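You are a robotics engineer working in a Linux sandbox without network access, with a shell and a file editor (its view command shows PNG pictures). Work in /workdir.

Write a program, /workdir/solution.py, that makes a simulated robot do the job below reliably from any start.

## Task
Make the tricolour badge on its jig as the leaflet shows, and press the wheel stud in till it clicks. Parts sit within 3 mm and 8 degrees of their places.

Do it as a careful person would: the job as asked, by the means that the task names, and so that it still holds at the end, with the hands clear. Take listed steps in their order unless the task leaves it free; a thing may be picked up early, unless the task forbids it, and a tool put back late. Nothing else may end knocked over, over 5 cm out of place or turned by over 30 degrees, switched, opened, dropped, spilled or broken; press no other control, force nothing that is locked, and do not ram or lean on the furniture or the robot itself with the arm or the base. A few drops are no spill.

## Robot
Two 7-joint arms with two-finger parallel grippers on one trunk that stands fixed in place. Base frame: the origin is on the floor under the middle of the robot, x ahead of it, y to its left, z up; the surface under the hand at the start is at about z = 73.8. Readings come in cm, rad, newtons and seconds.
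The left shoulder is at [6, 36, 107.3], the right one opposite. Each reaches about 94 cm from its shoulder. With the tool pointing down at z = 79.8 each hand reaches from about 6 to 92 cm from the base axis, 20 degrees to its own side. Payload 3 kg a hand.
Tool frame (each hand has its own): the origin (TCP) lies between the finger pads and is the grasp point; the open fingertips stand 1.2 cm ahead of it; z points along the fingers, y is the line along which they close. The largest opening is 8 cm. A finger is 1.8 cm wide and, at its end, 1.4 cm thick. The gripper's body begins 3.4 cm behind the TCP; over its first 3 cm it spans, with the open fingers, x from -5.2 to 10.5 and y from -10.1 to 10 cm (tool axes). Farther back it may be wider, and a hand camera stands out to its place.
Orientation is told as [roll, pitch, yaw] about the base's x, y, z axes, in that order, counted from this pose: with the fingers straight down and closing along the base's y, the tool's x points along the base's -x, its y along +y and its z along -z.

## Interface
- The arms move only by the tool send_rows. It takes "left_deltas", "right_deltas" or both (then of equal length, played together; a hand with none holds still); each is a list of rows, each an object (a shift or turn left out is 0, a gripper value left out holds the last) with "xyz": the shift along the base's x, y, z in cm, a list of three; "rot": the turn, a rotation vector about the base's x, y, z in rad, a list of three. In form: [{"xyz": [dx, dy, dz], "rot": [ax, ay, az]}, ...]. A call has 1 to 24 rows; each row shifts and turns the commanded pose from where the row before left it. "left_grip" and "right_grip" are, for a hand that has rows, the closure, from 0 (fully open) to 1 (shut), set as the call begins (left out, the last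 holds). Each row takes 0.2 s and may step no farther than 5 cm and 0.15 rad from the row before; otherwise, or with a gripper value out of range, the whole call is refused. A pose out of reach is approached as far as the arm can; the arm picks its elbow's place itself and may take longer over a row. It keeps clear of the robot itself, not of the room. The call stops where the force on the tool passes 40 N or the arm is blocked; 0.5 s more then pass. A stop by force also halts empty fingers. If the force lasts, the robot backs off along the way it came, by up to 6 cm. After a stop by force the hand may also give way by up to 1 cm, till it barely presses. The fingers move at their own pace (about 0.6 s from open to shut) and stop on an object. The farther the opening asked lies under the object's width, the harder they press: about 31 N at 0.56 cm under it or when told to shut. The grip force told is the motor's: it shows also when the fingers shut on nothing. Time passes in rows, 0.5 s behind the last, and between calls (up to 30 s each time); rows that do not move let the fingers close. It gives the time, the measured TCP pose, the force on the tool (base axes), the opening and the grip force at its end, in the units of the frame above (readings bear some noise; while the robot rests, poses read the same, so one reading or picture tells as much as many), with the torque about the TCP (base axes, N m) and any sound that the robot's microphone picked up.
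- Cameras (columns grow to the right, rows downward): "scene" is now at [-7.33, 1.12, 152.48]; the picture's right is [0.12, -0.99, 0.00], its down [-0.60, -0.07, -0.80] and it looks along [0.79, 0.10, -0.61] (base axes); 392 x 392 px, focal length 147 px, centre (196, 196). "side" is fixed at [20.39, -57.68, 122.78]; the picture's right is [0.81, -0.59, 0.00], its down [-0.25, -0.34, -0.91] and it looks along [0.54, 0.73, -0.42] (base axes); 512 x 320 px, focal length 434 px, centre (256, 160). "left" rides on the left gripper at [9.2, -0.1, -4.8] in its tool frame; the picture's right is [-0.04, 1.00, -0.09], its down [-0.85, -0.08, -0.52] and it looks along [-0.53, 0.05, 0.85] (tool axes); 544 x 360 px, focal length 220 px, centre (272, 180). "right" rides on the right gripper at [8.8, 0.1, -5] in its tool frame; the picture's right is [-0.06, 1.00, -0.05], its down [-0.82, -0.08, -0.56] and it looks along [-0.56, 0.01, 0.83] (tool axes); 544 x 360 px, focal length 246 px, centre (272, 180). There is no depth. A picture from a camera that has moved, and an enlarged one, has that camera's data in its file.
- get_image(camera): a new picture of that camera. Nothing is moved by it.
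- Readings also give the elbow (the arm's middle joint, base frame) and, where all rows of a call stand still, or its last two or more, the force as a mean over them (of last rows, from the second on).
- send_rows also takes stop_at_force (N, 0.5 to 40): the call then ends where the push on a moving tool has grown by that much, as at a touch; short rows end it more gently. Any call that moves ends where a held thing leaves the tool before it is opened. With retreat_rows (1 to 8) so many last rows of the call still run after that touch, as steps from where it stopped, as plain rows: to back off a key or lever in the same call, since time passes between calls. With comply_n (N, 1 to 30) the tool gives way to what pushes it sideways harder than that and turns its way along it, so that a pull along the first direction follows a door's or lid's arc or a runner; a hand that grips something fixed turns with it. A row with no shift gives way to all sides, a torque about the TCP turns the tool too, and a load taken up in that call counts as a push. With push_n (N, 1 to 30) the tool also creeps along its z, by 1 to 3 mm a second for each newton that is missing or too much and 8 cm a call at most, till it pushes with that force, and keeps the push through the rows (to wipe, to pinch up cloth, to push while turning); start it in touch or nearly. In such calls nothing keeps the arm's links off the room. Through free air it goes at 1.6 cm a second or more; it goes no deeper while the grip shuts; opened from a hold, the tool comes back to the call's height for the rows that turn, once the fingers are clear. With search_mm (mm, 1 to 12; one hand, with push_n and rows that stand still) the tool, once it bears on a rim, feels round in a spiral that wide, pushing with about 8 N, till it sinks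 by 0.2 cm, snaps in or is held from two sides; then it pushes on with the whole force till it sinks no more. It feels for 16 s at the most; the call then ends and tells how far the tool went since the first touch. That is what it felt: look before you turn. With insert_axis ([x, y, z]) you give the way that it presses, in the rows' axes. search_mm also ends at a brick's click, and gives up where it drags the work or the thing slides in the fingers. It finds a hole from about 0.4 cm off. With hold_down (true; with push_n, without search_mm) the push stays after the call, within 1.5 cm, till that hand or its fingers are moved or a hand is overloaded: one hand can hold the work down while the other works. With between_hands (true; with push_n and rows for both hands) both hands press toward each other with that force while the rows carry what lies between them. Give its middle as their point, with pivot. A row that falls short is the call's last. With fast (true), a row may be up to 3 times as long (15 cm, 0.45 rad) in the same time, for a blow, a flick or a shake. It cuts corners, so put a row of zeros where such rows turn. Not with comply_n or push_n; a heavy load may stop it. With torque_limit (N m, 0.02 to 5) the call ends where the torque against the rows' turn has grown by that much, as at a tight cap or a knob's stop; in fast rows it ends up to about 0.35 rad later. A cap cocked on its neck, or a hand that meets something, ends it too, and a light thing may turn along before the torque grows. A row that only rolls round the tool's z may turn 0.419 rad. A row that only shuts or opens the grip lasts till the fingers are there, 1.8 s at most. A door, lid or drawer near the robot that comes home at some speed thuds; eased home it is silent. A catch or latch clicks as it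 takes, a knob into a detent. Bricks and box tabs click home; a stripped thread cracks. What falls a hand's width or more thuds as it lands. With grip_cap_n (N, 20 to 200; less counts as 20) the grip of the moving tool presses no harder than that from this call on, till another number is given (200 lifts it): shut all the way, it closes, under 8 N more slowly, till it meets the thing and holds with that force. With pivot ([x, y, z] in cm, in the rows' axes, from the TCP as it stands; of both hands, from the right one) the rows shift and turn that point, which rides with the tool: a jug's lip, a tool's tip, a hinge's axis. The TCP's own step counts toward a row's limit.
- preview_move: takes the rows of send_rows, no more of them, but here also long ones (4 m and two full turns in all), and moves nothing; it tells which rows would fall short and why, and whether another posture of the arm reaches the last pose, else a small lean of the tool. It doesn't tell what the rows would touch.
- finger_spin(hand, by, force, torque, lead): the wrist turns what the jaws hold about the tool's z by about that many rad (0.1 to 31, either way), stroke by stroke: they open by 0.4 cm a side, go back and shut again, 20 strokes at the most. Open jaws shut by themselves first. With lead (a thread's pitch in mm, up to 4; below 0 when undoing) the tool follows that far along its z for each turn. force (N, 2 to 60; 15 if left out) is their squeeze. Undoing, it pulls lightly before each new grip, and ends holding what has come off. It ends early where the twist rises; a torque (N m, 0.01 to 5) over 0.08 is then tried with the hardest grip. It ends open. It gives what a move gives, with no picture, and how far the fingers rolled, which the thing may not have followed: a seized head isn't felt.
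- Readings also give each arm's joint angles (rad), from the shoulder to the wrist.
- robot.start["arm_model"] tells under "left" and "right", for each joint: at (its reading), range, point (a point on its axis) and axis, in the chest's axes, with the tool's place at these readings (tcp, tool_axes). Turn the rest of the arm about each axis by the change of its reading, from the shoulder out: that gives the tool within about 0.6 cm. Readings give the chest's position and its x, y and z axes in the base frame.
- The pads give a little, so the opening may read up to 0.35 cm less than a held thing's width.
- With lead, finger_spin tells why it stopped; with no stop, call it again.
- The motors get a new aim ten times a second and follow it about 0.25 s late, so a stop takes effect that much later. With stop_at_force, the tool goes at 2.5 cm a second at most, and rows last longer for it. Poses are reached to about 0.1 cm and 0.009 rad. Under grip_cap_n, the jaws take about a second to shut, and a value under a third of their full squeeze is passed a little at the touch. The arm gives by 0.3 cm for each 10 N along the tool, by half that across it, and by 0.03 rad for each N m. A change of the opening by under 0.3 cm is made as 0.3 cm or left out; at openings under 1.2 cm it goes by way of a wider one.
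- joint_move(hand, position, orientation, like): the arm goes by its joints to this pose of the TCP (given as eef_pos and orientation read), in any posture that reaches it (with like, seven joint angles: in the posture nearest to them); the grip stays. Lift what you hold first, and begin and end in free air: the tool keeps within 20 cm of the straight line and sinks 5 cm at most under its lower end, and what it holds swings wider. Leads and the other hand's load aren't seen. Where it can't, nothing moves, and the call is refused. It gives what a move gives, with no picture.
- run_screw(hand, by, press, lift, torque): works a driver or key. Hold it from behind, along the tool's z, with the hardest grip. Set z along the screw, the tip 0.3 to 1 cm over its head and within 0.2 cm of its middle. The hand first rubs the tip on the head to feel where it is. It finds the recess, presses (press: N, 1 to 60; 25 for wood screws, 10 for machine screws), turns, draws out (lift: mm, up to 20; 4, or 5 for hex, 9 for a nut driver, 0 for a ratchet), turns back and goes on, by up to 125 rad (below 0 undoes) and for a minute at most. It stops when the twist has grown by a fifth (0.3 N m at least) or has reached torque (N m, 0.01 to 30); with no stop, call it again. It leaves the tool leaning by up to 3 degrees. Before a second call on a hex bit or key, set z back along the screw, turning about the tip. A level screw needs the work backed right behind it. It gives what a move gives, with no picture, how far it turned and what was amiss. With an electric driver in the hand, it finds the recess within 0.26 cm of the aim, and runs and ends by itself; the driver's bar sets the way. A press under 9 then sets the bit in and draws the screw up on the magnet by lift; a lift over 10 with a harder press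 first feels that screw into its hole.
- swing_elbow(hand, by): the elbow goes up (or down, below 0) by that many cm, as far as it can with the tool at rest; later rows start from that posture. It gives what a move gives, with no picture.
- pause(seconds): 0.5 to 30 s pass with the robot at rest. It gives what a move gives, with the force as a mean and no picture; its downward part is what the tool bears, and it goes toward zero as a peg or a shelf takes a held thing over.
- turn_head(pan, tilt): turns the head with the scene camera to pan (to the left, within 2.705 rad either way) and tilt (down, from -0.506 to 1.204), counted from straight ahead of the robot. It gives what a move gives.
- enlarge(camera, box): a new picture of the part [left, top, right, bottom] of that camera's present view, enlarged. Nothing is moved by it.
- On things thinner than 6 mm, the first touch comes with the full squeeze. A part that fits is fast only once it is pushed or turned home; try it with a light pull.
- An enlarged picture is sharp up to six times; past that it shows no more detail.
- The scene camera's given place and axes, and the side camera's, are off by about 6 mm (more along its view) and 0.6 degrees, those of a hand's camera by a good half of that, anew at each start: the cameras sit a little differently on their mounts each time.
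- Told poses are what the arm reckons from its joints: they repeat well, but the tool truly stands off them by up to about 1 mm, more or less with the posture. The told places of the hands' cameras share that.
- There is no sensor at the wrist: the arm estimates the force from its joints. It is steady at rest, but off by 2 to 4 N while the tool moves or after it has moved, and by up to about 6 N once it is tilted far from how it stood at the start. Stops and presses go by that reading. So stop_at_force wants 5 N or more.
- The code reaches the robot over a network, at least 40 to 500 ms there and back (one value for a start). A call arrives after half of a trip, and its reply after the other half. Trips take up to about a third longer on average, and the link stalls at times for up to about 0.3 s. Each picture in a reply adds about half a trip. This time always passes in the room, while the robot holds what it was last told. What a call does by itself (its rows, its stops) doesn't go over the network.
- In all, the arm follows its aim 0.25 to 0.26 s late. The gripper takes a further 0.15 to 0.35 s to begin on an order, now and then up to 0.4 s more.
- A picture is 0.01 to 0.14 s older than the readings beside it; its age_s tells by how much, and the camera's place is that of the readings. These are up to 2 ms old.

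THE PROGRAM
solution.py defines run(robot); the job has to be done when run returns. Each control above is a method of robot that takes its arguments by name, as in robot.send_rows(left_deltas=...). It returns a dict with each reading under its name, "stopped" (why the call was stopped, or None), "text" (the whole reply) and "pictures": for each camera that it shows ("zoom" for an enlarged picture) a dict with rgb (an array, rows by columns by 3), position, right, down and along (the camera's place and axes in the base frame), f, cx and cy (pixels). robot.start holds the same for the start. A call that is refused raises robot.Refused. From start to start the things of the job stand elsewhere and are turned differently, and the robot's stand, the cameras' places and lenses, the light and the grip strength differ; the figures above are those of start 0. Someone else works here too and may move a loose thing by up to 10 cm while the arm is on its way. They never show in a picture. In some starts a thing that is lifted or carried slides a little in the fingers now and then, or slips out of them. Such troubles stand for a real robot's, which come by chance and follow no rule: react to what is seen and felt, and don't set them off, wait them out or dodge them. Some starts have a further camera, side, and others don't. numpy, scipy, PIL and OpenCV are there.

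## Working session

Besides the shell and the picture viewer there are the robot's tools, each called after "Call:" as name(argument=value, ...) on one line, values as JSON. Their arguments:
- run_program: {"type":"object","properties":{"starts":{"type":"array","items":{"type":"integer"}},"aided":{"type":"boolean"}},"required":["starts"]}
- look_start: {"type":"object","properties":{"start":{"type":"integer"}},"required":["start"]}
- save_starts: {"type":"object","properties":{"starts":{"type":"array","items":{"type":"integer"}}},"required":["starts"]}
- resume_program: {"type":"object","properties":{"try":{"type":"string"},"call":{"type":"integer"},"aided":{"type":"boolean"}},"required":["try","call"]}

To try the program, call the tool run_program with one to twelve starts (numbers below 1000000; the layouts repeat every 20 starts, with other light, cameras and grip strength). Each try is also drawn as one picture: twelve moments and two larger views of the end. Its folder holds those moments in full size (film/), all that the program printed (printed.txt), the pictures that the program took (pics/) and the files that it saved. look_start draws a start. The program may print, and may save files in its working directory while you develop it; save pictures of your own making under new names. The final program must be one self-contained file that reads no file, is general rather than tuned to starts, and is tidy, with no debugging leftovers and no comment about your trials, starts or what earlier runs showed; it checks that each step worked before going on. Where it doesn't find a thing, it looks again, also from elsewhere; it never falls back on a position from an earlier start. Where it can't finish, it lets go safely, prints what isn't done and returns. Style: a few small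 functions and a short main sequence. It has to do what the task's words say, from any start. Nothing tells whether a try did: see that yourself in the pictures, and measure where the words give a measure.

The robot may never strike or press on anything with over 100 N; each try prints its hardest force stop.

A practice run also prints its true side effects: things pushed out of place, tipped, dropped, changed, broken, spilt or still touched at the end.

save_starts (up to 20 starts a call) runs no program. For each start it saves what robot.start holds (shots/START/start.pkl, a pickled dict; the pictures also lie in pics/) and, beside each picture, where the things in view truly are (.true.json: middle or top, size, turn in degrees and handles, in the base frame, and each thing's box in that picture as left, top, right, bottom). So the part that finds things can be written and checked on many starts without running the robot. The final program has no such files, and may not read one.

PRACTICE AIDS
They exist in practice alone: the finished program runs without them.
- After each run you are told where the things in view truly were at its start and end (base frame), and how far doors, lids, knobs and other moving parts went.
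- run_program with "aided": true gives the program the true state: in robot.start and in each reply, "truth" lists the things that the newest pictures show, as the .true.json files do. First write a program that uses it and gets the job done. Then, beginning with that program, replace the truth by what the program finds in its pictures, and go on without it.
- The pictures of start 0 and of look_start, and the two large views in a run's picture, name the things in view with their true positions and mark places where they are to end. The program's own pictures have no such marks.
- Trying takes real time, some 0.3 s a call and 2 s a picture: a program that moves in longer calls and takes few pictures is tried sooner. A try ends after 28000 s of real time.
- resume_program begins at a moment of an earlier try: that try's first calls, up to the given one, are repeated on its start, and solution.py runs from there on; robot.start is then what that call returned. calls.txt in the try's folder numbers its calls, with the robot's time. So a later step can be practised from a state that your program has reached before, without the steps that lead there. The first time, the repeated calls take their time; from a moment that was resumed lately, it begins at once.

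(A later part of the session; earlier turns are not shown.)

View /tmp/a.png

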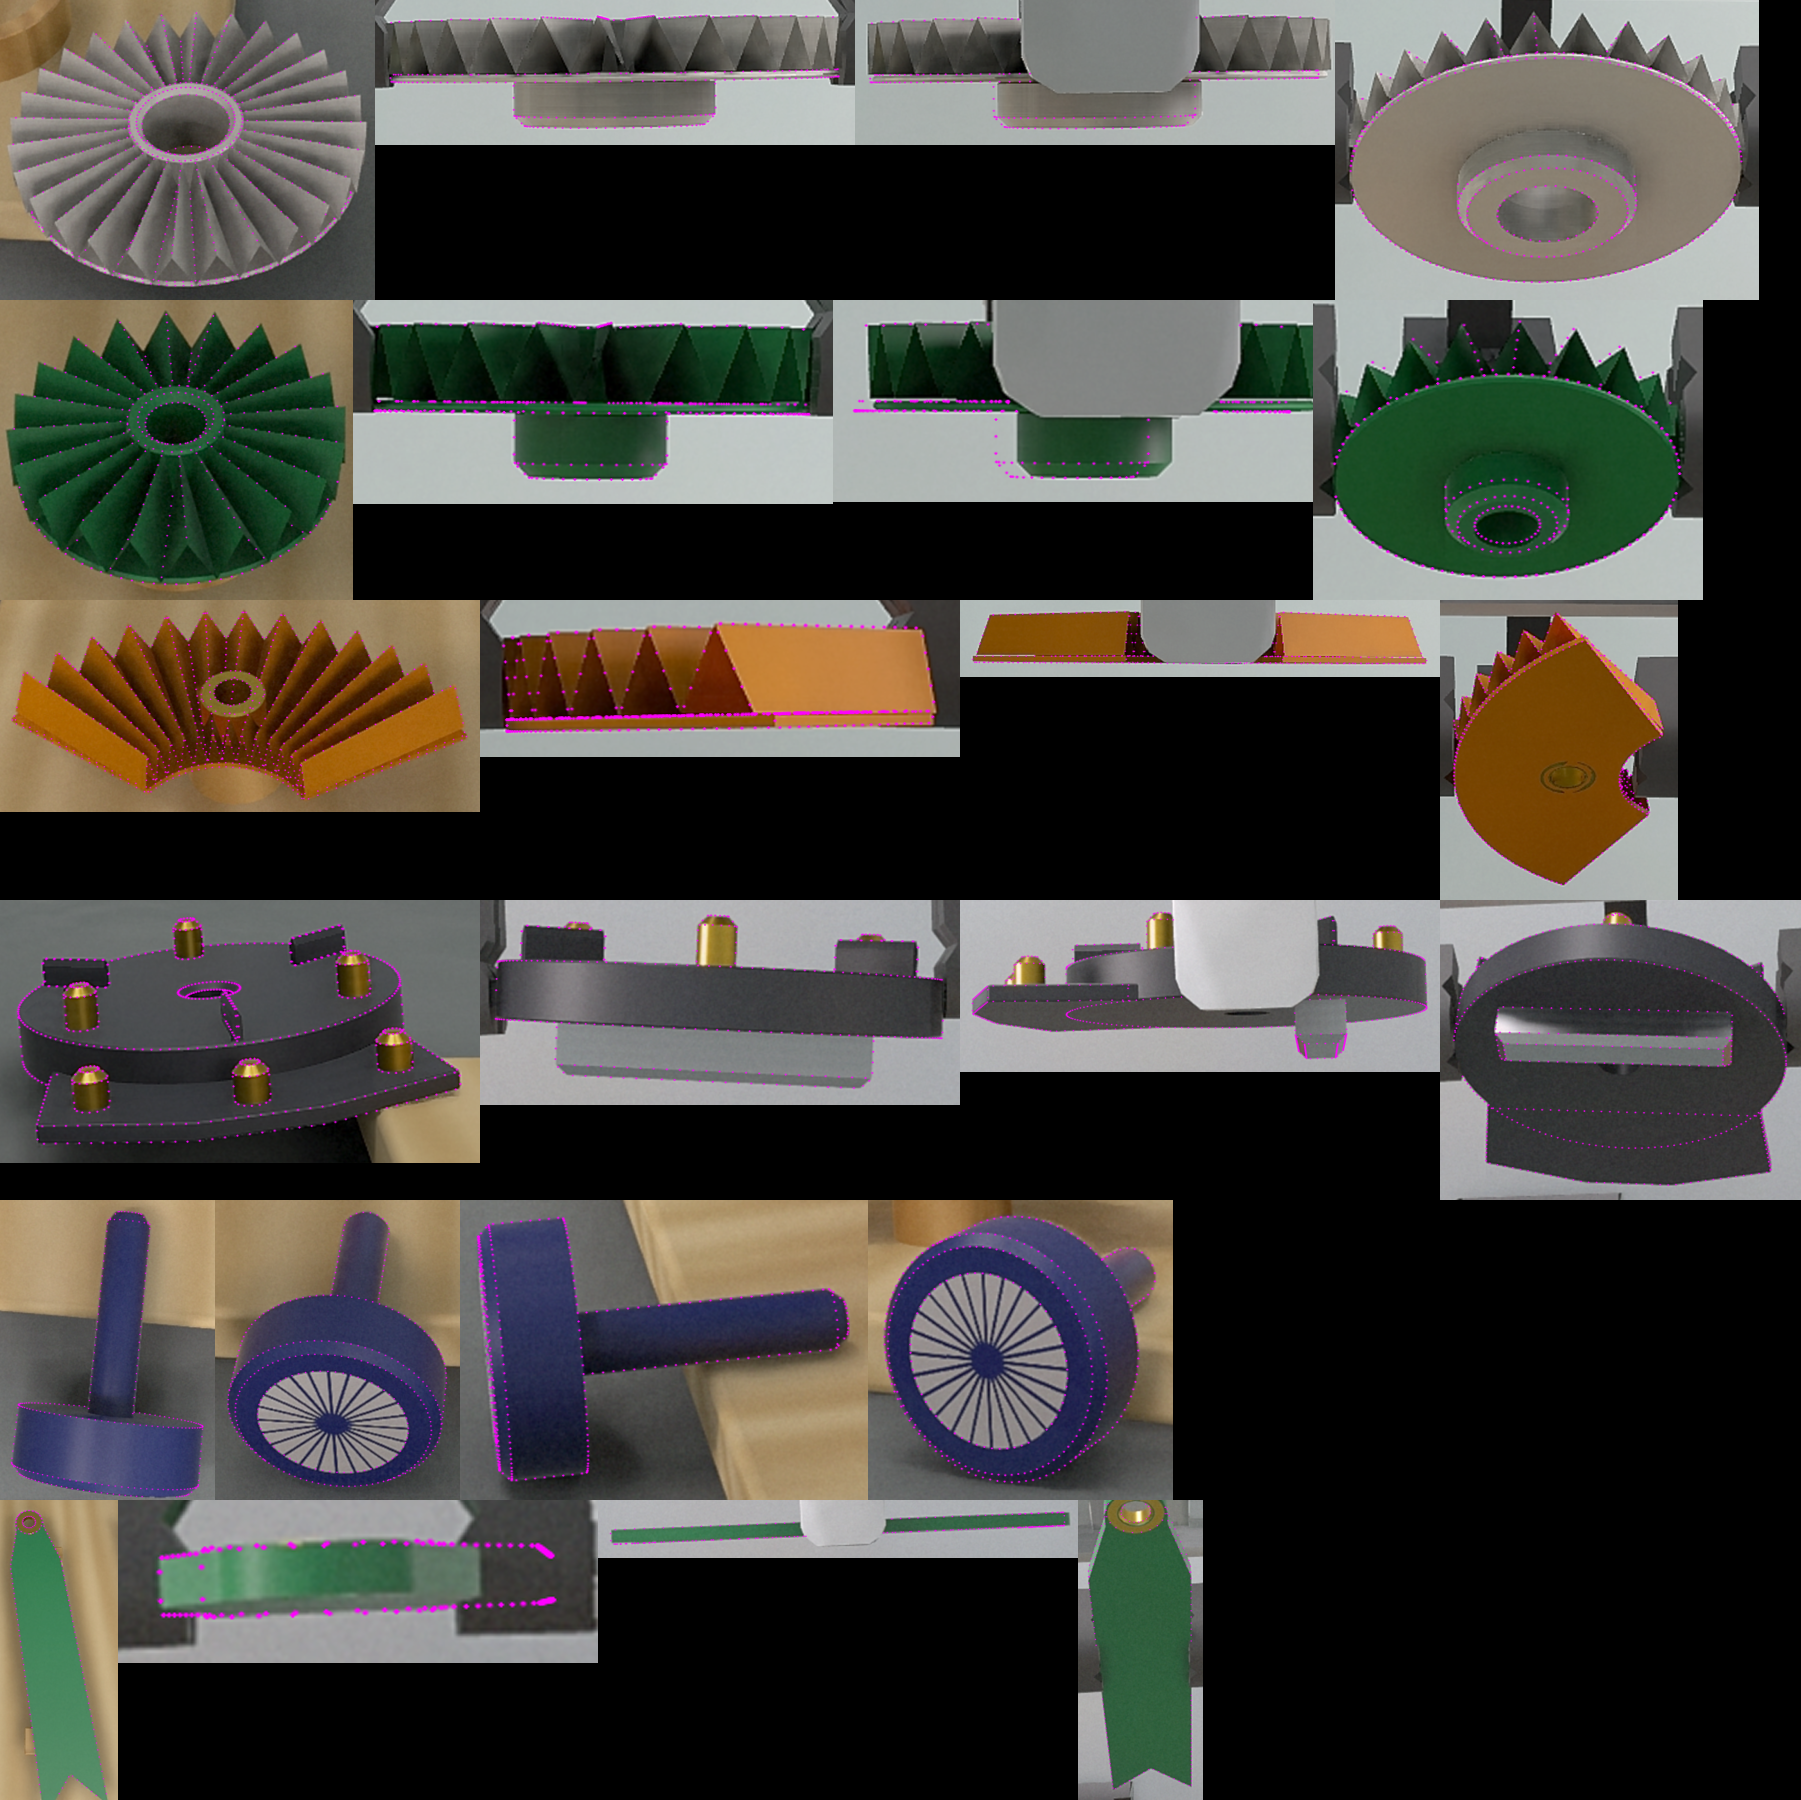

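```bash
cd /workdir && ls -la . src dev runs shots | head -150 && cat src/a_geometry.py
```

```text
.:
total 40
drwxr-xr-x  8 agent agent 4096 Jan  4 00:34 .
drwxr-xr-x 22 root  root  4096 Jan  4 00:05 ..
drwxr-xr-x  2 agent agent 4096 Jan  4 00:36 dev
drwxr-xr-x  2 agent agent 4096 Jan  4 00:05 pics
drwxr-xr-x  5 agent agent 4096 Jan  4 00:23 runs
drwxr-xr-x 22 agent agent 4096 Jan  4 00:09 shots
-rw-r--r--  1 agent agent 6352 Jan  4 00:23 solution.py
drwxr-xr-x  2 agent agent 4096 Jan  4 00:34 src
drwxr-xr-x  3 agent agent 4096 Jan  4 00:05 start0

dev:
total 84
drwxr-xr-x 2 agent agent 4096 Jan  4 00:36 .
drwxr-xr-x 8 agent agent 4096 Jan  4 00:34 ..
-rw-r--r-- 1 agent agent  457 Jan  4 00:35 C2.pkl
-rw-r--r-- 1 agent agent  457 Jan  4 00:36 C2b.pkl
-rw-r--r-- 1 agent agent 1735 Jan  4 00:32 ba.py
-rw-r--r-- 1 agent agent 2951 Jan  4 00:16 base.py
-rw-r--r-- 1 agent agent 1602 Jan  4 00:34 d1.py
-rw-r--r-- 1 agent agent 1373 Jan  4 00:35 d2.py
-rw-r--r-- 1 agent agent 1275 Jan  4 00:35 d3.py
-rw-r--r-- 1 agent agent 1908 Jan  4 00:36 d4.py
-rw-r--r-- 1 agent agent 2969 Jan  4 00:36 d5.py
-rw-r--r-- 1 agent agent  915 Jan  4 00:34 draw.py
-rw-r--r-- 1 agent agent 1752 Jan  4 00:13 e1.py
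-rw-r--r-- 1 agent agent 1893 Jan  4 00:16 e2.py
-rw-r--r-- 1 agent agent 3401 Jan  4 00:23 e3.py
-rw-r--r-- 1 agent agent  279 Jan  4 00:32 io_.py
-rw-r--r-- 1 agent agent 3096 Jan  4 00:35 lib.py
-rw-r--r-- 1 agent agent  518 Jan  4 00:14 mont.py
-rw-r--r-- 1 agent agent 2412 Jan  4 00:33 ortho.py
-rw-r--r-- 1 agent agent 4192 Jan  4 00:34 shapes_p.py

runs:
total 20
drwxr-xr-x 5 agent agent 4096 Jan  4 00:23 .
drwxr-xr-x 8 agent agent 4096 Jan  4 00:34 ..
drwxr-xr-x 4 agent agent 4096 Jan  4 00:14 002_start2
drwxr-xr-x 4 agent agent 4096 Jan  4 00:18 003_start2
drwxr-xr-x 4 agent agent 4096 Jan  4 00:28 004_start2

shots:
total 88
drwxr-xr-x 22 agent agent 4096 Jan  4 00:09 .
drwxr-xr-x  8 agent agent 4096 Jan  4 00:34 ..
drwxr-xr-x  3 agent agent 4096 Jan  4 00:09 0
drwxr-xr-x  3 agent agent 4096 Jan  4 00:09 1
drwxr-xr-x  3 agent agent 4096 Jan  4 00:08 10
drwxr-xr-x  3 agent agent 4096 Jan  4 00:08 11
drwxr-xr-x  3 agent agent 4096 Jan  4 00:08 12
drwxr-xr-x  3 agent agent 4096 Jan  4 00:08 13
drwxr-xr-x  3 agent agent 4096 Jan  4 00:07 14
drwxr-xr-x  3 agent agent 4096 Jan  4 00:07 15
drwxr-xr-x  3 agent agent 4096 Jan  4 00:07 16
drwxr-xr-x  3 agent agent 4096 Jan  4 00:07 17
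drwxr-xr-x  3 agent agent 4096 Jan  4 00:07 18
drwxr-xr-x  3 agent agent 4096 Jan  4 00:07 19
drwxr-xr-x  3 agent agent 4096 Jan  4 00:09 2
drwxr-xr-x  3 agent agent 4096 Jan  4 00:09 3
drwxr-xr-x  3 agent agent 4096 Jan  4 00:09 4
drwxr-xr-x  3 agent agent 4096 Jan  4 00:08 5
drwxr-xr-x  3 agent agent 4096 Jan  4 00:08 6
drwxr-xr-x  3 agent agent 4096 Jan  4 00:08 7
drwxr-xr-x  3 agent agent 4096 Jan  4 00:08 8
drwxr-xr-x  3 agent agent 4096 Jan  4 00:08 9

src:
total 24
drwxr-xr-x 2 agent agent 4096 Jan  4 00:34 .
drwxr-xr-x 8 agent agent 4096 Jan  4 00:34 ..
-rw-r--r-- 1 agent agent 4922 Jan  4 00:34 a_geometry.py
-rw-r--r-- 1 agent agent 6246 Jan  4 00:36 c_vision.py
"""Builds the tricolour badge on its jig: back, tails, fans, rosettes, wheel stud.

Every thing has a mesh, whose pose is fitted to the pictures of the hand cameras: first by its
colour, then by its edges. Lengths are in cm, angles in rad, poses are 4 x 4 matrices.
"""
import itertools
from collections import namedtuple

import cv2
import numpy as np
from scipy.spatial.transform import Rotation

# ---------------------------------------------------------------- poses

DEG = np.pi / 180
UP = np.array([0.0, 0.0, 1.0])


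def pose(shift=(0, 0, 0), rotvec=(0, 0, 0)):
    frame = np.eye(4)
    frame[:3, :3] = cv2.Rodrigues(np.array(rotvec, float))[0]
    frame[:3, 3] = shift
    return frame


def shifted(x=0.0, y=0.0, z=0.0):
    return pose((x, y, z))


def turned(x=0.0, y=0.0, z=0.0):
    return pose(rotvec=(x, y, z))


def inverse(frame):
    return np.linalg.inv(frame)


def apply(frame, points):
    return np.asarray(points) @ frame[:3, :3].T + frame[:3, 3]


def unit(vectors):
    return vectors / (np.linalg.norm(vectors, axis=-1, keepdims=True) + 1e-12)


def wrap(angle):
    return (angle + np.pi) % (2 * np.pi) - np.pi


def nudged(frame, step):
    """The pose shifted by step[:3] and turned about its own origin by step[3:], in base axes."""
    result = pose(rotvec=step[3:]) @ frame
    result[:3, 3] = frame[:3, 3] + step[:3]
    return result


def step_between(start, goal):
    turn = Rotation.from_matrix(goal[:3, :3] @ start[:3, :3].T).as_rotvec()
    return np.r_[goal[:3, 3] - start[:3, 3], turn]


# ---------------------------------------------------------------- meshes
# A solid is an array of closed loops (loop, corner, xyz); neighbouring loops are joined by faces.


def lathe(profile, sides=32):
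    """Revolves (radius, height) pairs about z."""
    a = np.arange(sides) * 2 * np.pi / sides
    return np.array([np.c_[r * np.cos(a), r * np.sin(a), np.full(sides, z)] for r, z in profile])


def capped(*loops):
    loops = np.array(loops, float)
    first, last = (np.broadcast_to(loop.mean(0), loop.shape) for loop in loops[[0, -1]])
    return np.array([first, *loops, last])


def level(outline, z):
    return np.c_[outline, np.full(len(outline), z)]


def prism(outline, bottom, top):
    return capped(level(outline, bottom), level(outline, top))


def mirrored(half):
    return list(half) + [(x, -y) for x, y in half[::-1] if y]


def rectangle(x0, x1, y0, y1):
    return [(x0, y0), (x1, y0), (x1, y1), (x0, y1)]


def box(x0, x1, y0, y1, bottom, top):
    return prism(rectangle(x0, x1, y0, y1), bottom, top)


def arc(radius, angles):
    return np.c_[radius * np.cos(angles), radius * np.sin(angles)]


class Shape:
    """A rigid thing made of (colour, solid) pairs, with points sampled along its edges."""

    def __init__(self, solids, spacing=0.15):
        self.solids = solids
        self.vertices = np.concatenate([solid.reshape(-1, 3) for _, solid in solids])
        quads, edges = self._connect()
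        corners = self.vertices[quads]
        normals = np.cross(corners[:, 2] - corners[:, 0], corners[:, 3] - corners[:, 1])
        real = np.linalg.norm(normals, axis=1) > 1e-7
        self.triangles = np.concatenate([corners[real][:, :3], corners[real][:, [0, 2, 3]]])
        length = np.linalg.norm(self.vertices[edges[:, 1]] - self.vertices[edges[:, 0]], axis=1)
        cosine = unit(normals)[edges[:, 2:]].prod(1).sum(1)
        wanted = real[edges[:, 2:]].all(1) & (cosine < 0.9995) & (length > 0.03)
        counts = np.ceil(length / spacing).astype(int) * wanted
        self.share = share = np.concatenate([(np.arange(n) + 0.5) / n for n in counts if n])[:, None]
        self.edges = edges = edges.repeat(counts, 0)
        start, end = self.vertices[edges[:, 0]], self.vertices[edges[:, 1]]
        self.points = start + share * (end - start)
        self.tangents = unit(end - start)
        self.normals = unit(normals)[edges[:, 2:]]
        self.sharp = cosine.repeat(counts) < 0.8
        self.middle = (self.vertices.min(0) + self.vertices.max(0)) / 2
        self.radius = np.linalg.norm(self.vertices - self.middle, axis=1).max()

    def _connect(self):
        """Faces as four vertex numbers; edges as two vertex and two face numbers."""
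        quads, edges, vertex_count = np.empty((0, 4), int), [], 0
        for _, solid in self.solids:
            loops, corners = solid.shape[:2]
            v = vertex_count + np.arange(loops * corners).reshape(loops, corners)
            w = np.roll(v, -1, 1)
            f = len(quads) + np.arange((loops - 1) * corners).reshape(-1, corners)
            quads = np.r_[quads, np.dstack([v[:-1], w[:-1], w[1:], v[1:]]).reshape(-1, 4)]
            edges.append(np.dstack([v[1:-1], w[1:-1], f[:-1], f[1:]]).reshape(-1, 4))
            edges.append(np.dstack([v[:-1], v[1:], f, np.roll(f, 1, 1)]).reshape(-1, 4))
            vertex_count += v.size
        return quads, np.concatenate(edges)
```

```bash
cd /workdir && cat src/c_vision.py && cat dev/shapes_p.py
```

```text
# ---------------------------------------------------------------- pictures


class View:
    """A picture, its camera, and the (shape, pose) pairs that may stand in front of things."""

    def __init__(self, picture, correction=np.eye(4), blockers=()):
        self.rgb = np.asarray(picture["rgb"], np.float32)
        self.smooth = cv2.GaussianBlur(self.rgb, (0, 0), 0.8)
        self.camera = camera_pose(picture) @ correction
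        self.eye = self.camera[:3, 3]
        self.f = picture["f"]
        self.centre = np.array([picture["cx"], picture["cy"]]) - 0.5
        self.size = np.array(self.rgb.shape[1::-1])
        self.blockers = list(blockers)

    def project(self, points):
        local = (points - self.eye) @ self.camera[:3, :3]
        return self.centre + self.f * local[..., :2] / np.maximum(local[..., 2:], 0.1)

    def scale(self, point):
        """Pixels per cm at a point."""
        return self.f / max((point - self.eye) @ self.camera[:3, 2], 0.1)

    def contains(self, pixels, margin=3):
        return ((pixels > margin) & (pixels < self.size - 1 - margin)).all(-1)

    def on_level(self, pixels, z):
        """Where the rays through pixels meet the height z."""
        rays = (pixels - self.centre) / self.f @ self.camera[:3, :2].T + self.camera[:3, 2]
        return self.eye + rays * (z - self.eye[2]) / np.minimum(rays[..., 2:], -1e-3)


def camera_pose(picture):
    frame = pose(picture["position"])
    axes = np.array([picture["right"], picture["down"], picture["along"]]).T
    frame[:3, :3] = Rotation.from_matrix(axes).as_matrix()
    return frame


def hidden(points, triangles, eye):
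    """Which points lie behind one of the triangles, seen from the eye."""
    corners = triangles - eye
    sides = np.cross(corners, np.roll(corners, 1, 1))
    volume = (sides[:, 0] * corners[:, 1]).sum(1)
    sides = (sides[abs(volume) > 1e-6] / volume[abs(volume) > 1e-6, None, None]).astype(np.float32)
    rays = (points - eye - 0.03 * unit(points - eye)).astype(np.float32)
    a, b, c = (rays @ sides[:, k].T for k in range(3))
    return ((a >= 0) & (b >= 0) & (c >= 0) & (a + b + c > 1)).any(1)


def visible_edges(shape, frame, view):
    """Numbers of the shape's edge points that should show in the view."""
    eye = apply(inverse(frame), view.eye)
    facing = np.einsum("nkj,nj->nk", shape.normals, eye - shape.points) > 0
    world = apply(frame, shape.points)
    chosen = np.flatnonzero((shape.sharp | (facing[:, 0] != facing[:, 1])) & view.contains(view.project(world)))
    for other, place in view.blockers + [(shape, frame)]:
        chosen = chosen[~hidden(world[chosen], apply(place, other.triangles), view.eye)]
    return chosen


def match_edges(view, points, tangents, reach):
    """Searches across each edge point, up to reach cm, for a step in colour.

    Returns the pixels found, the directions searched, and a weight from 0 to 1 for the contrast.
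    """
    pixels = view.project(points)
    along = unit(view.project(points + 0.01 * tangents) - pixels)
    across = along[:, ::-1] * [1, -1]
    span = max(reach * view.scale(points.mean(0)), 2.0)
    offsets = np.arange(-int(span) - 2, int(span) + 3)
    line = pixels[:, None] + offsets[:, None] * across[:, None]
    profile = sum(cv2.remap(view.smooth, (line + k * along[:, None]).astype(np.float32), None,
                            cv2.INTER_LINEAR, borderMode=cv2.BORDER_REPLICATE) for k in (-1.5, 0, 1.5)) / 3
    slope = np.linalg.norm(profile[:, 2:] - profile[:, :-2], axis=2) / 2
    before, peak, after = slope[:, :-2], slope[:, 1:-1], slope[:, 2:]
    where = offsets[2:-2] + (after - before) / np.maximum(2 * (2 * peak - before - after), 1e-6)
    contrast = np.where((peak >= before) & (peak > after), np.maximum(peak - 1.0, 0), 0)
    best = np.argmax(np.sqrt(contrast) * np.exp(-(offsets[2:-2] / span) ** 2), 1)
    where, contrast = (table[np.arange(len(best)), best] for table in (where, contrast))
    where = np.where(contrast > 0, where, span)
    return pixels + where[:, None] * across, across, contrast / (contrast + 3)


def fit_edges(terms, slack, reaches):
    """Finds the numbers x that best lay shapes on the edges in their views.

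    Each term is (shape, view, place), where place(x) is the shape's pose; slack tells how far each
    number may be off 0. Also returns a score from 0 to 1 for how much of the edges is really there.
    """
    x, stiffness, score = np.zeros(len(slack)), 1 / np.square(slack), 0.0
    for number, reach in enumerate(reaches):
        if number % 3 == 0:
            shown = [visible_edges(shape, place(x), view) for shape, view, place in terms]
        rows = [edge_equations(*term, index, x, reach) for term, index in zip(terms, shown) if len(index) > 10]
        if not rows:
            return x, 0.0
        error, jacobian, weight, pixel = (np.concatenate(column) for column in zip(*rows))
        for _ in range(6):
            trust = weight / (1 + (error / np.maximum(reach / 3, pixel / 2)) ** 2) / 0.1 ** 2
            normal = jacobian.T @ (trust[:, None] * jacobian) + np.diag(stiffness)
            step = -np.linalg.solve(normal, jacobian.T @ (trust * error) + stiffness * x)
            x, error = x + step, error + jacobian @ step
        score = np.mean(weight * np.exp(-(error / np.maximum(0.03, pixel)) ** 2))
    return x, score


def edge_equations(shape, view, place, index, x, reach):
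    """Per edge point: its misfit in cm, how that changes with x, its weight, and a pixel's size."""
    frame, points = place(x), shape.points[index]
    found, across, weight = match_edges(view, apply(frame, points), shape.tangents[index] @ frame[:3, :3].T, reach)
    pixel = np.full(len(points), 1 / view.scale(apply(frame, points.mean(0))))

    def misfit(trial):
        return ((view.project(apply(place(trial), points)) - found) * across).sum(1) * pixel

    error = misfit(x)
    return error, np.stack([misfit(x + step) - error for step in 1e-4 * np.eye(len(x))], 1) / 1e-4, weight, pixel


def fit_pose(shape, frame, views, reaches=(0.25, 0.15, 0.1, 0.06, 0.04), slack=(1, 1, 1, 0.3, 0.3, 0.3)):
    x, score = fit_edges([(shape, view, lambda x: nudged(frame, x)) for view in views], slack, reaches)
    return nudged(frame, x), score


def pleats(inner, outer, bottom, top, a_in, a_out):
    z = np.where(np.arange(len(a_in)) % 2, top, bottom)
    return np.c_[arc(inner, a_in), z], np.c_[arc(outer, a_out), z]

def m_rosette(colour, count, R=2.8, Rp=2.78, zb=0.07, zv=.1, H=0.7, Hp=0.68, rh=0.9, ri=0.68, rf=1.2, depth=0.55, ch=.1, ci=.08):
    a = np.arange(2*count)*np.pi/count
    return Shape([(colour, np.array(pleats(rh, Rp, zv, Hp, a, a))),
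                  (colour, lathe([(rf, 0), (R, 0), (R, zb), (rh, zb)], 48)),
                  (colour, lathe([(rh, zb), (rh, H), (ri+ci, H), (ri, H-ci), (ri, -depth), (rf-ch, -depth), (rf, ch-depth), (rf, 0)]))])
def m_fan(n=13, R=4.0, r=1.25, Rp=3.98, rp=1.28, ao=1.02, ai=0.98, apo=1.02, api=.98, zb=0.07, zv=.1, Hp=0.68, e=2.1, H=0.7, re=0.48, rh=0.27, zr=.65):
    s = np.linspace(-1, 1, 2*n+1)
    inner, outer = pleats(rp, Rp, zv, Hp, s*api, s*apo)
    sheet = np.stack([inner, outer], 1)
    base = np.stack([level(arc(r, s*ai), 0), level(arc(R, s*ao), 0), level(arc(R, s*ao), zb), level(arc(r, s*ai), zb)], 1)
    return Shape([('orange', sheet), ('orange', capped(*base)), ('brass', lathe([(re, zr), (re, H), (rh, H), (rh, 0)], 20) + [e, 0, 0])])
def m_tail(colour='green', w=1.0, rn=.55, xs=-1.8, xn=-.5, wn=.58, L=9.95, notch=9.05, t=.3, re=.5, rh=.27):
    nose = arc(rn, np.arange(4)*np.pi/6)
    outline = mirrored([*map(tuple, nose), (xn, wn), (xs, w), (-L, w), (-notch, 0)])
    return Shape([(colour, prism(outline, 0, t)), ('brass', lathe([(rh, 0), (rh, -.01), (re, -.01), (re, t+.01), (rh, t+.01), (rh, t)], 20))], 0.2)
def m_back(R=2.7, H=.7, rc=.44, rh=.33, zc=.6, tx0=-1.5, ty0=2.24, tx1=-3.4, ty1=2.5, tx2=-4.0, ty2=.8, th=.22, e=2.1, pr=.22, pt=.12, ph=.55, pc=.1, qx0=-3.35, qx1=-2.9, qy1=1.85, qh=.45, bx0=.75, bx1=1.4, by=1.75, bd=.6, bc=.12, r0=1.5, r1=2.6, rw=.05, rz=.4):
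    def pin(x, y, z, h): return ('brass', lathe([(0, 0), (pr, 0), (pr, h-pc), (pt, h), (0, h)], 14) + [x, y, z])
    S = [('black', lathe([(rh, 0), (R, 0), (R, H), (rc, H), (rh, zc), (rh, 0)], 48)),
         ('black', prism(mirrored([(tx0, ty0), (tx1, ty1), (tx2, ty2)]), 0.003, th)),
         ('steel', capped(level(rectangle(bx0+bc, bx1-bc, bc-by, by-bc), -bd), level(rectangle(bx0, bx1, -by, by), bc-bd), level(rectangle(bx0, bx1, -by, by), 0)))]
    S += [pin(*p, H, ph) for p in arc(e, np.arange(3)*120*DEG)]
    S += [pin(x, y, th, qh) for x, y in ((qx1, qy1), (qx0, 0), (qx1, -qy1))]
    S += [('black', apply(turned(z=a*DEG), box(r0, r1, -rw, rw, H, H+rz))) for a in (60, 180, 300)]
    return Shape(S)
def m_stud(R=1.2, H=.8, c=.12, r=.28, L=2.6, tc=.1, rw=.85):
    return Shape([('navy', lathe([(r, 0), (R, 0), (R, H-c), (R-c, H), (0, H)])), ('navy', lathe([(0, -L), (r-tc, -L), (r, tc-L), (r, 0)], 20)), ('face', lathe([(rw, H), (rw, H+.005), (0, H+.005)]))], 0.1)
def m_jig(x0=-15.2, x1=4.8, w=6.8, z0=-3.2, z1=-.8, bx0=-3.6, bx1=2.3, bw=2.25, sx0=.7, sx1=1.5, sw=1.85, cx=-11.0, ox=-10.3, oy=3.8, oa=.26, rl=.4, rw=1.55, ri=1.15, rz=.25, rt=.9, rc=.12):
    b, s = rectangle(bx0, bx1, -bw, bw), rectangle(sx0, sx1, -sw, sw)
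    S = [('walnut', box(x0, x1, -w, w, z0, z1)), ('wood', np.array([level(s, z1), level(b, z1), level(b, 0), level(s, 0), level(s, z1)]))]
    for col, T in (('orange', pose((ox, oy, 0), (0, 0, -oa))), ('white', shifted(cx)), ('green', pose((ox, -oy, 0), (0, 0, oa)))):
        prof = mirrored([(rt, rw), (rt, ri+rc), (rt-rc, ri), (rz, ri)])
        sol = capped(*[[(-rl, y, z1), (rl, y, z1), (rl, y, z), (-rl, y, z)] for z, y in prof])
        S.append((col, apply(T, sol)))
    return Shape(S, 0.3)
def m_fingers(gap=8.0, w=.88, tip=1.2, z0=-.6, c=.3, cz=.3, tb=.97, tg=1.45, li0=.85, z1=-2.4, li1=1.85, lo1=2.6, w1=1.05, gz=.3, gw=.25, gd=.17):
    prof = [(-w, z0), (w, z0), (w, tip-cz), (w-c, tip), (c-w, tip), (-w, tip-cz)]
    S = []
    for sg in (1, -1):
        for col, sol in (('black', prism(prof, 0, tb)[..., [0, 2, 1]]), ('white', prism(prof, tb, tg)[..., [0, 2, 1]]),
                         ('white', capped(level(rectangle(-w, w, li0, tg), z0), level(rectangle(-w1, w1, li1, lo1), z1), level(rectangle(-w1, w1, li1, lo1), -3.4)))):
            S.append((col, (sol + [0, gap/2, 0])*[1, sg, 1]))
    return Shape(S, 0.1)
```

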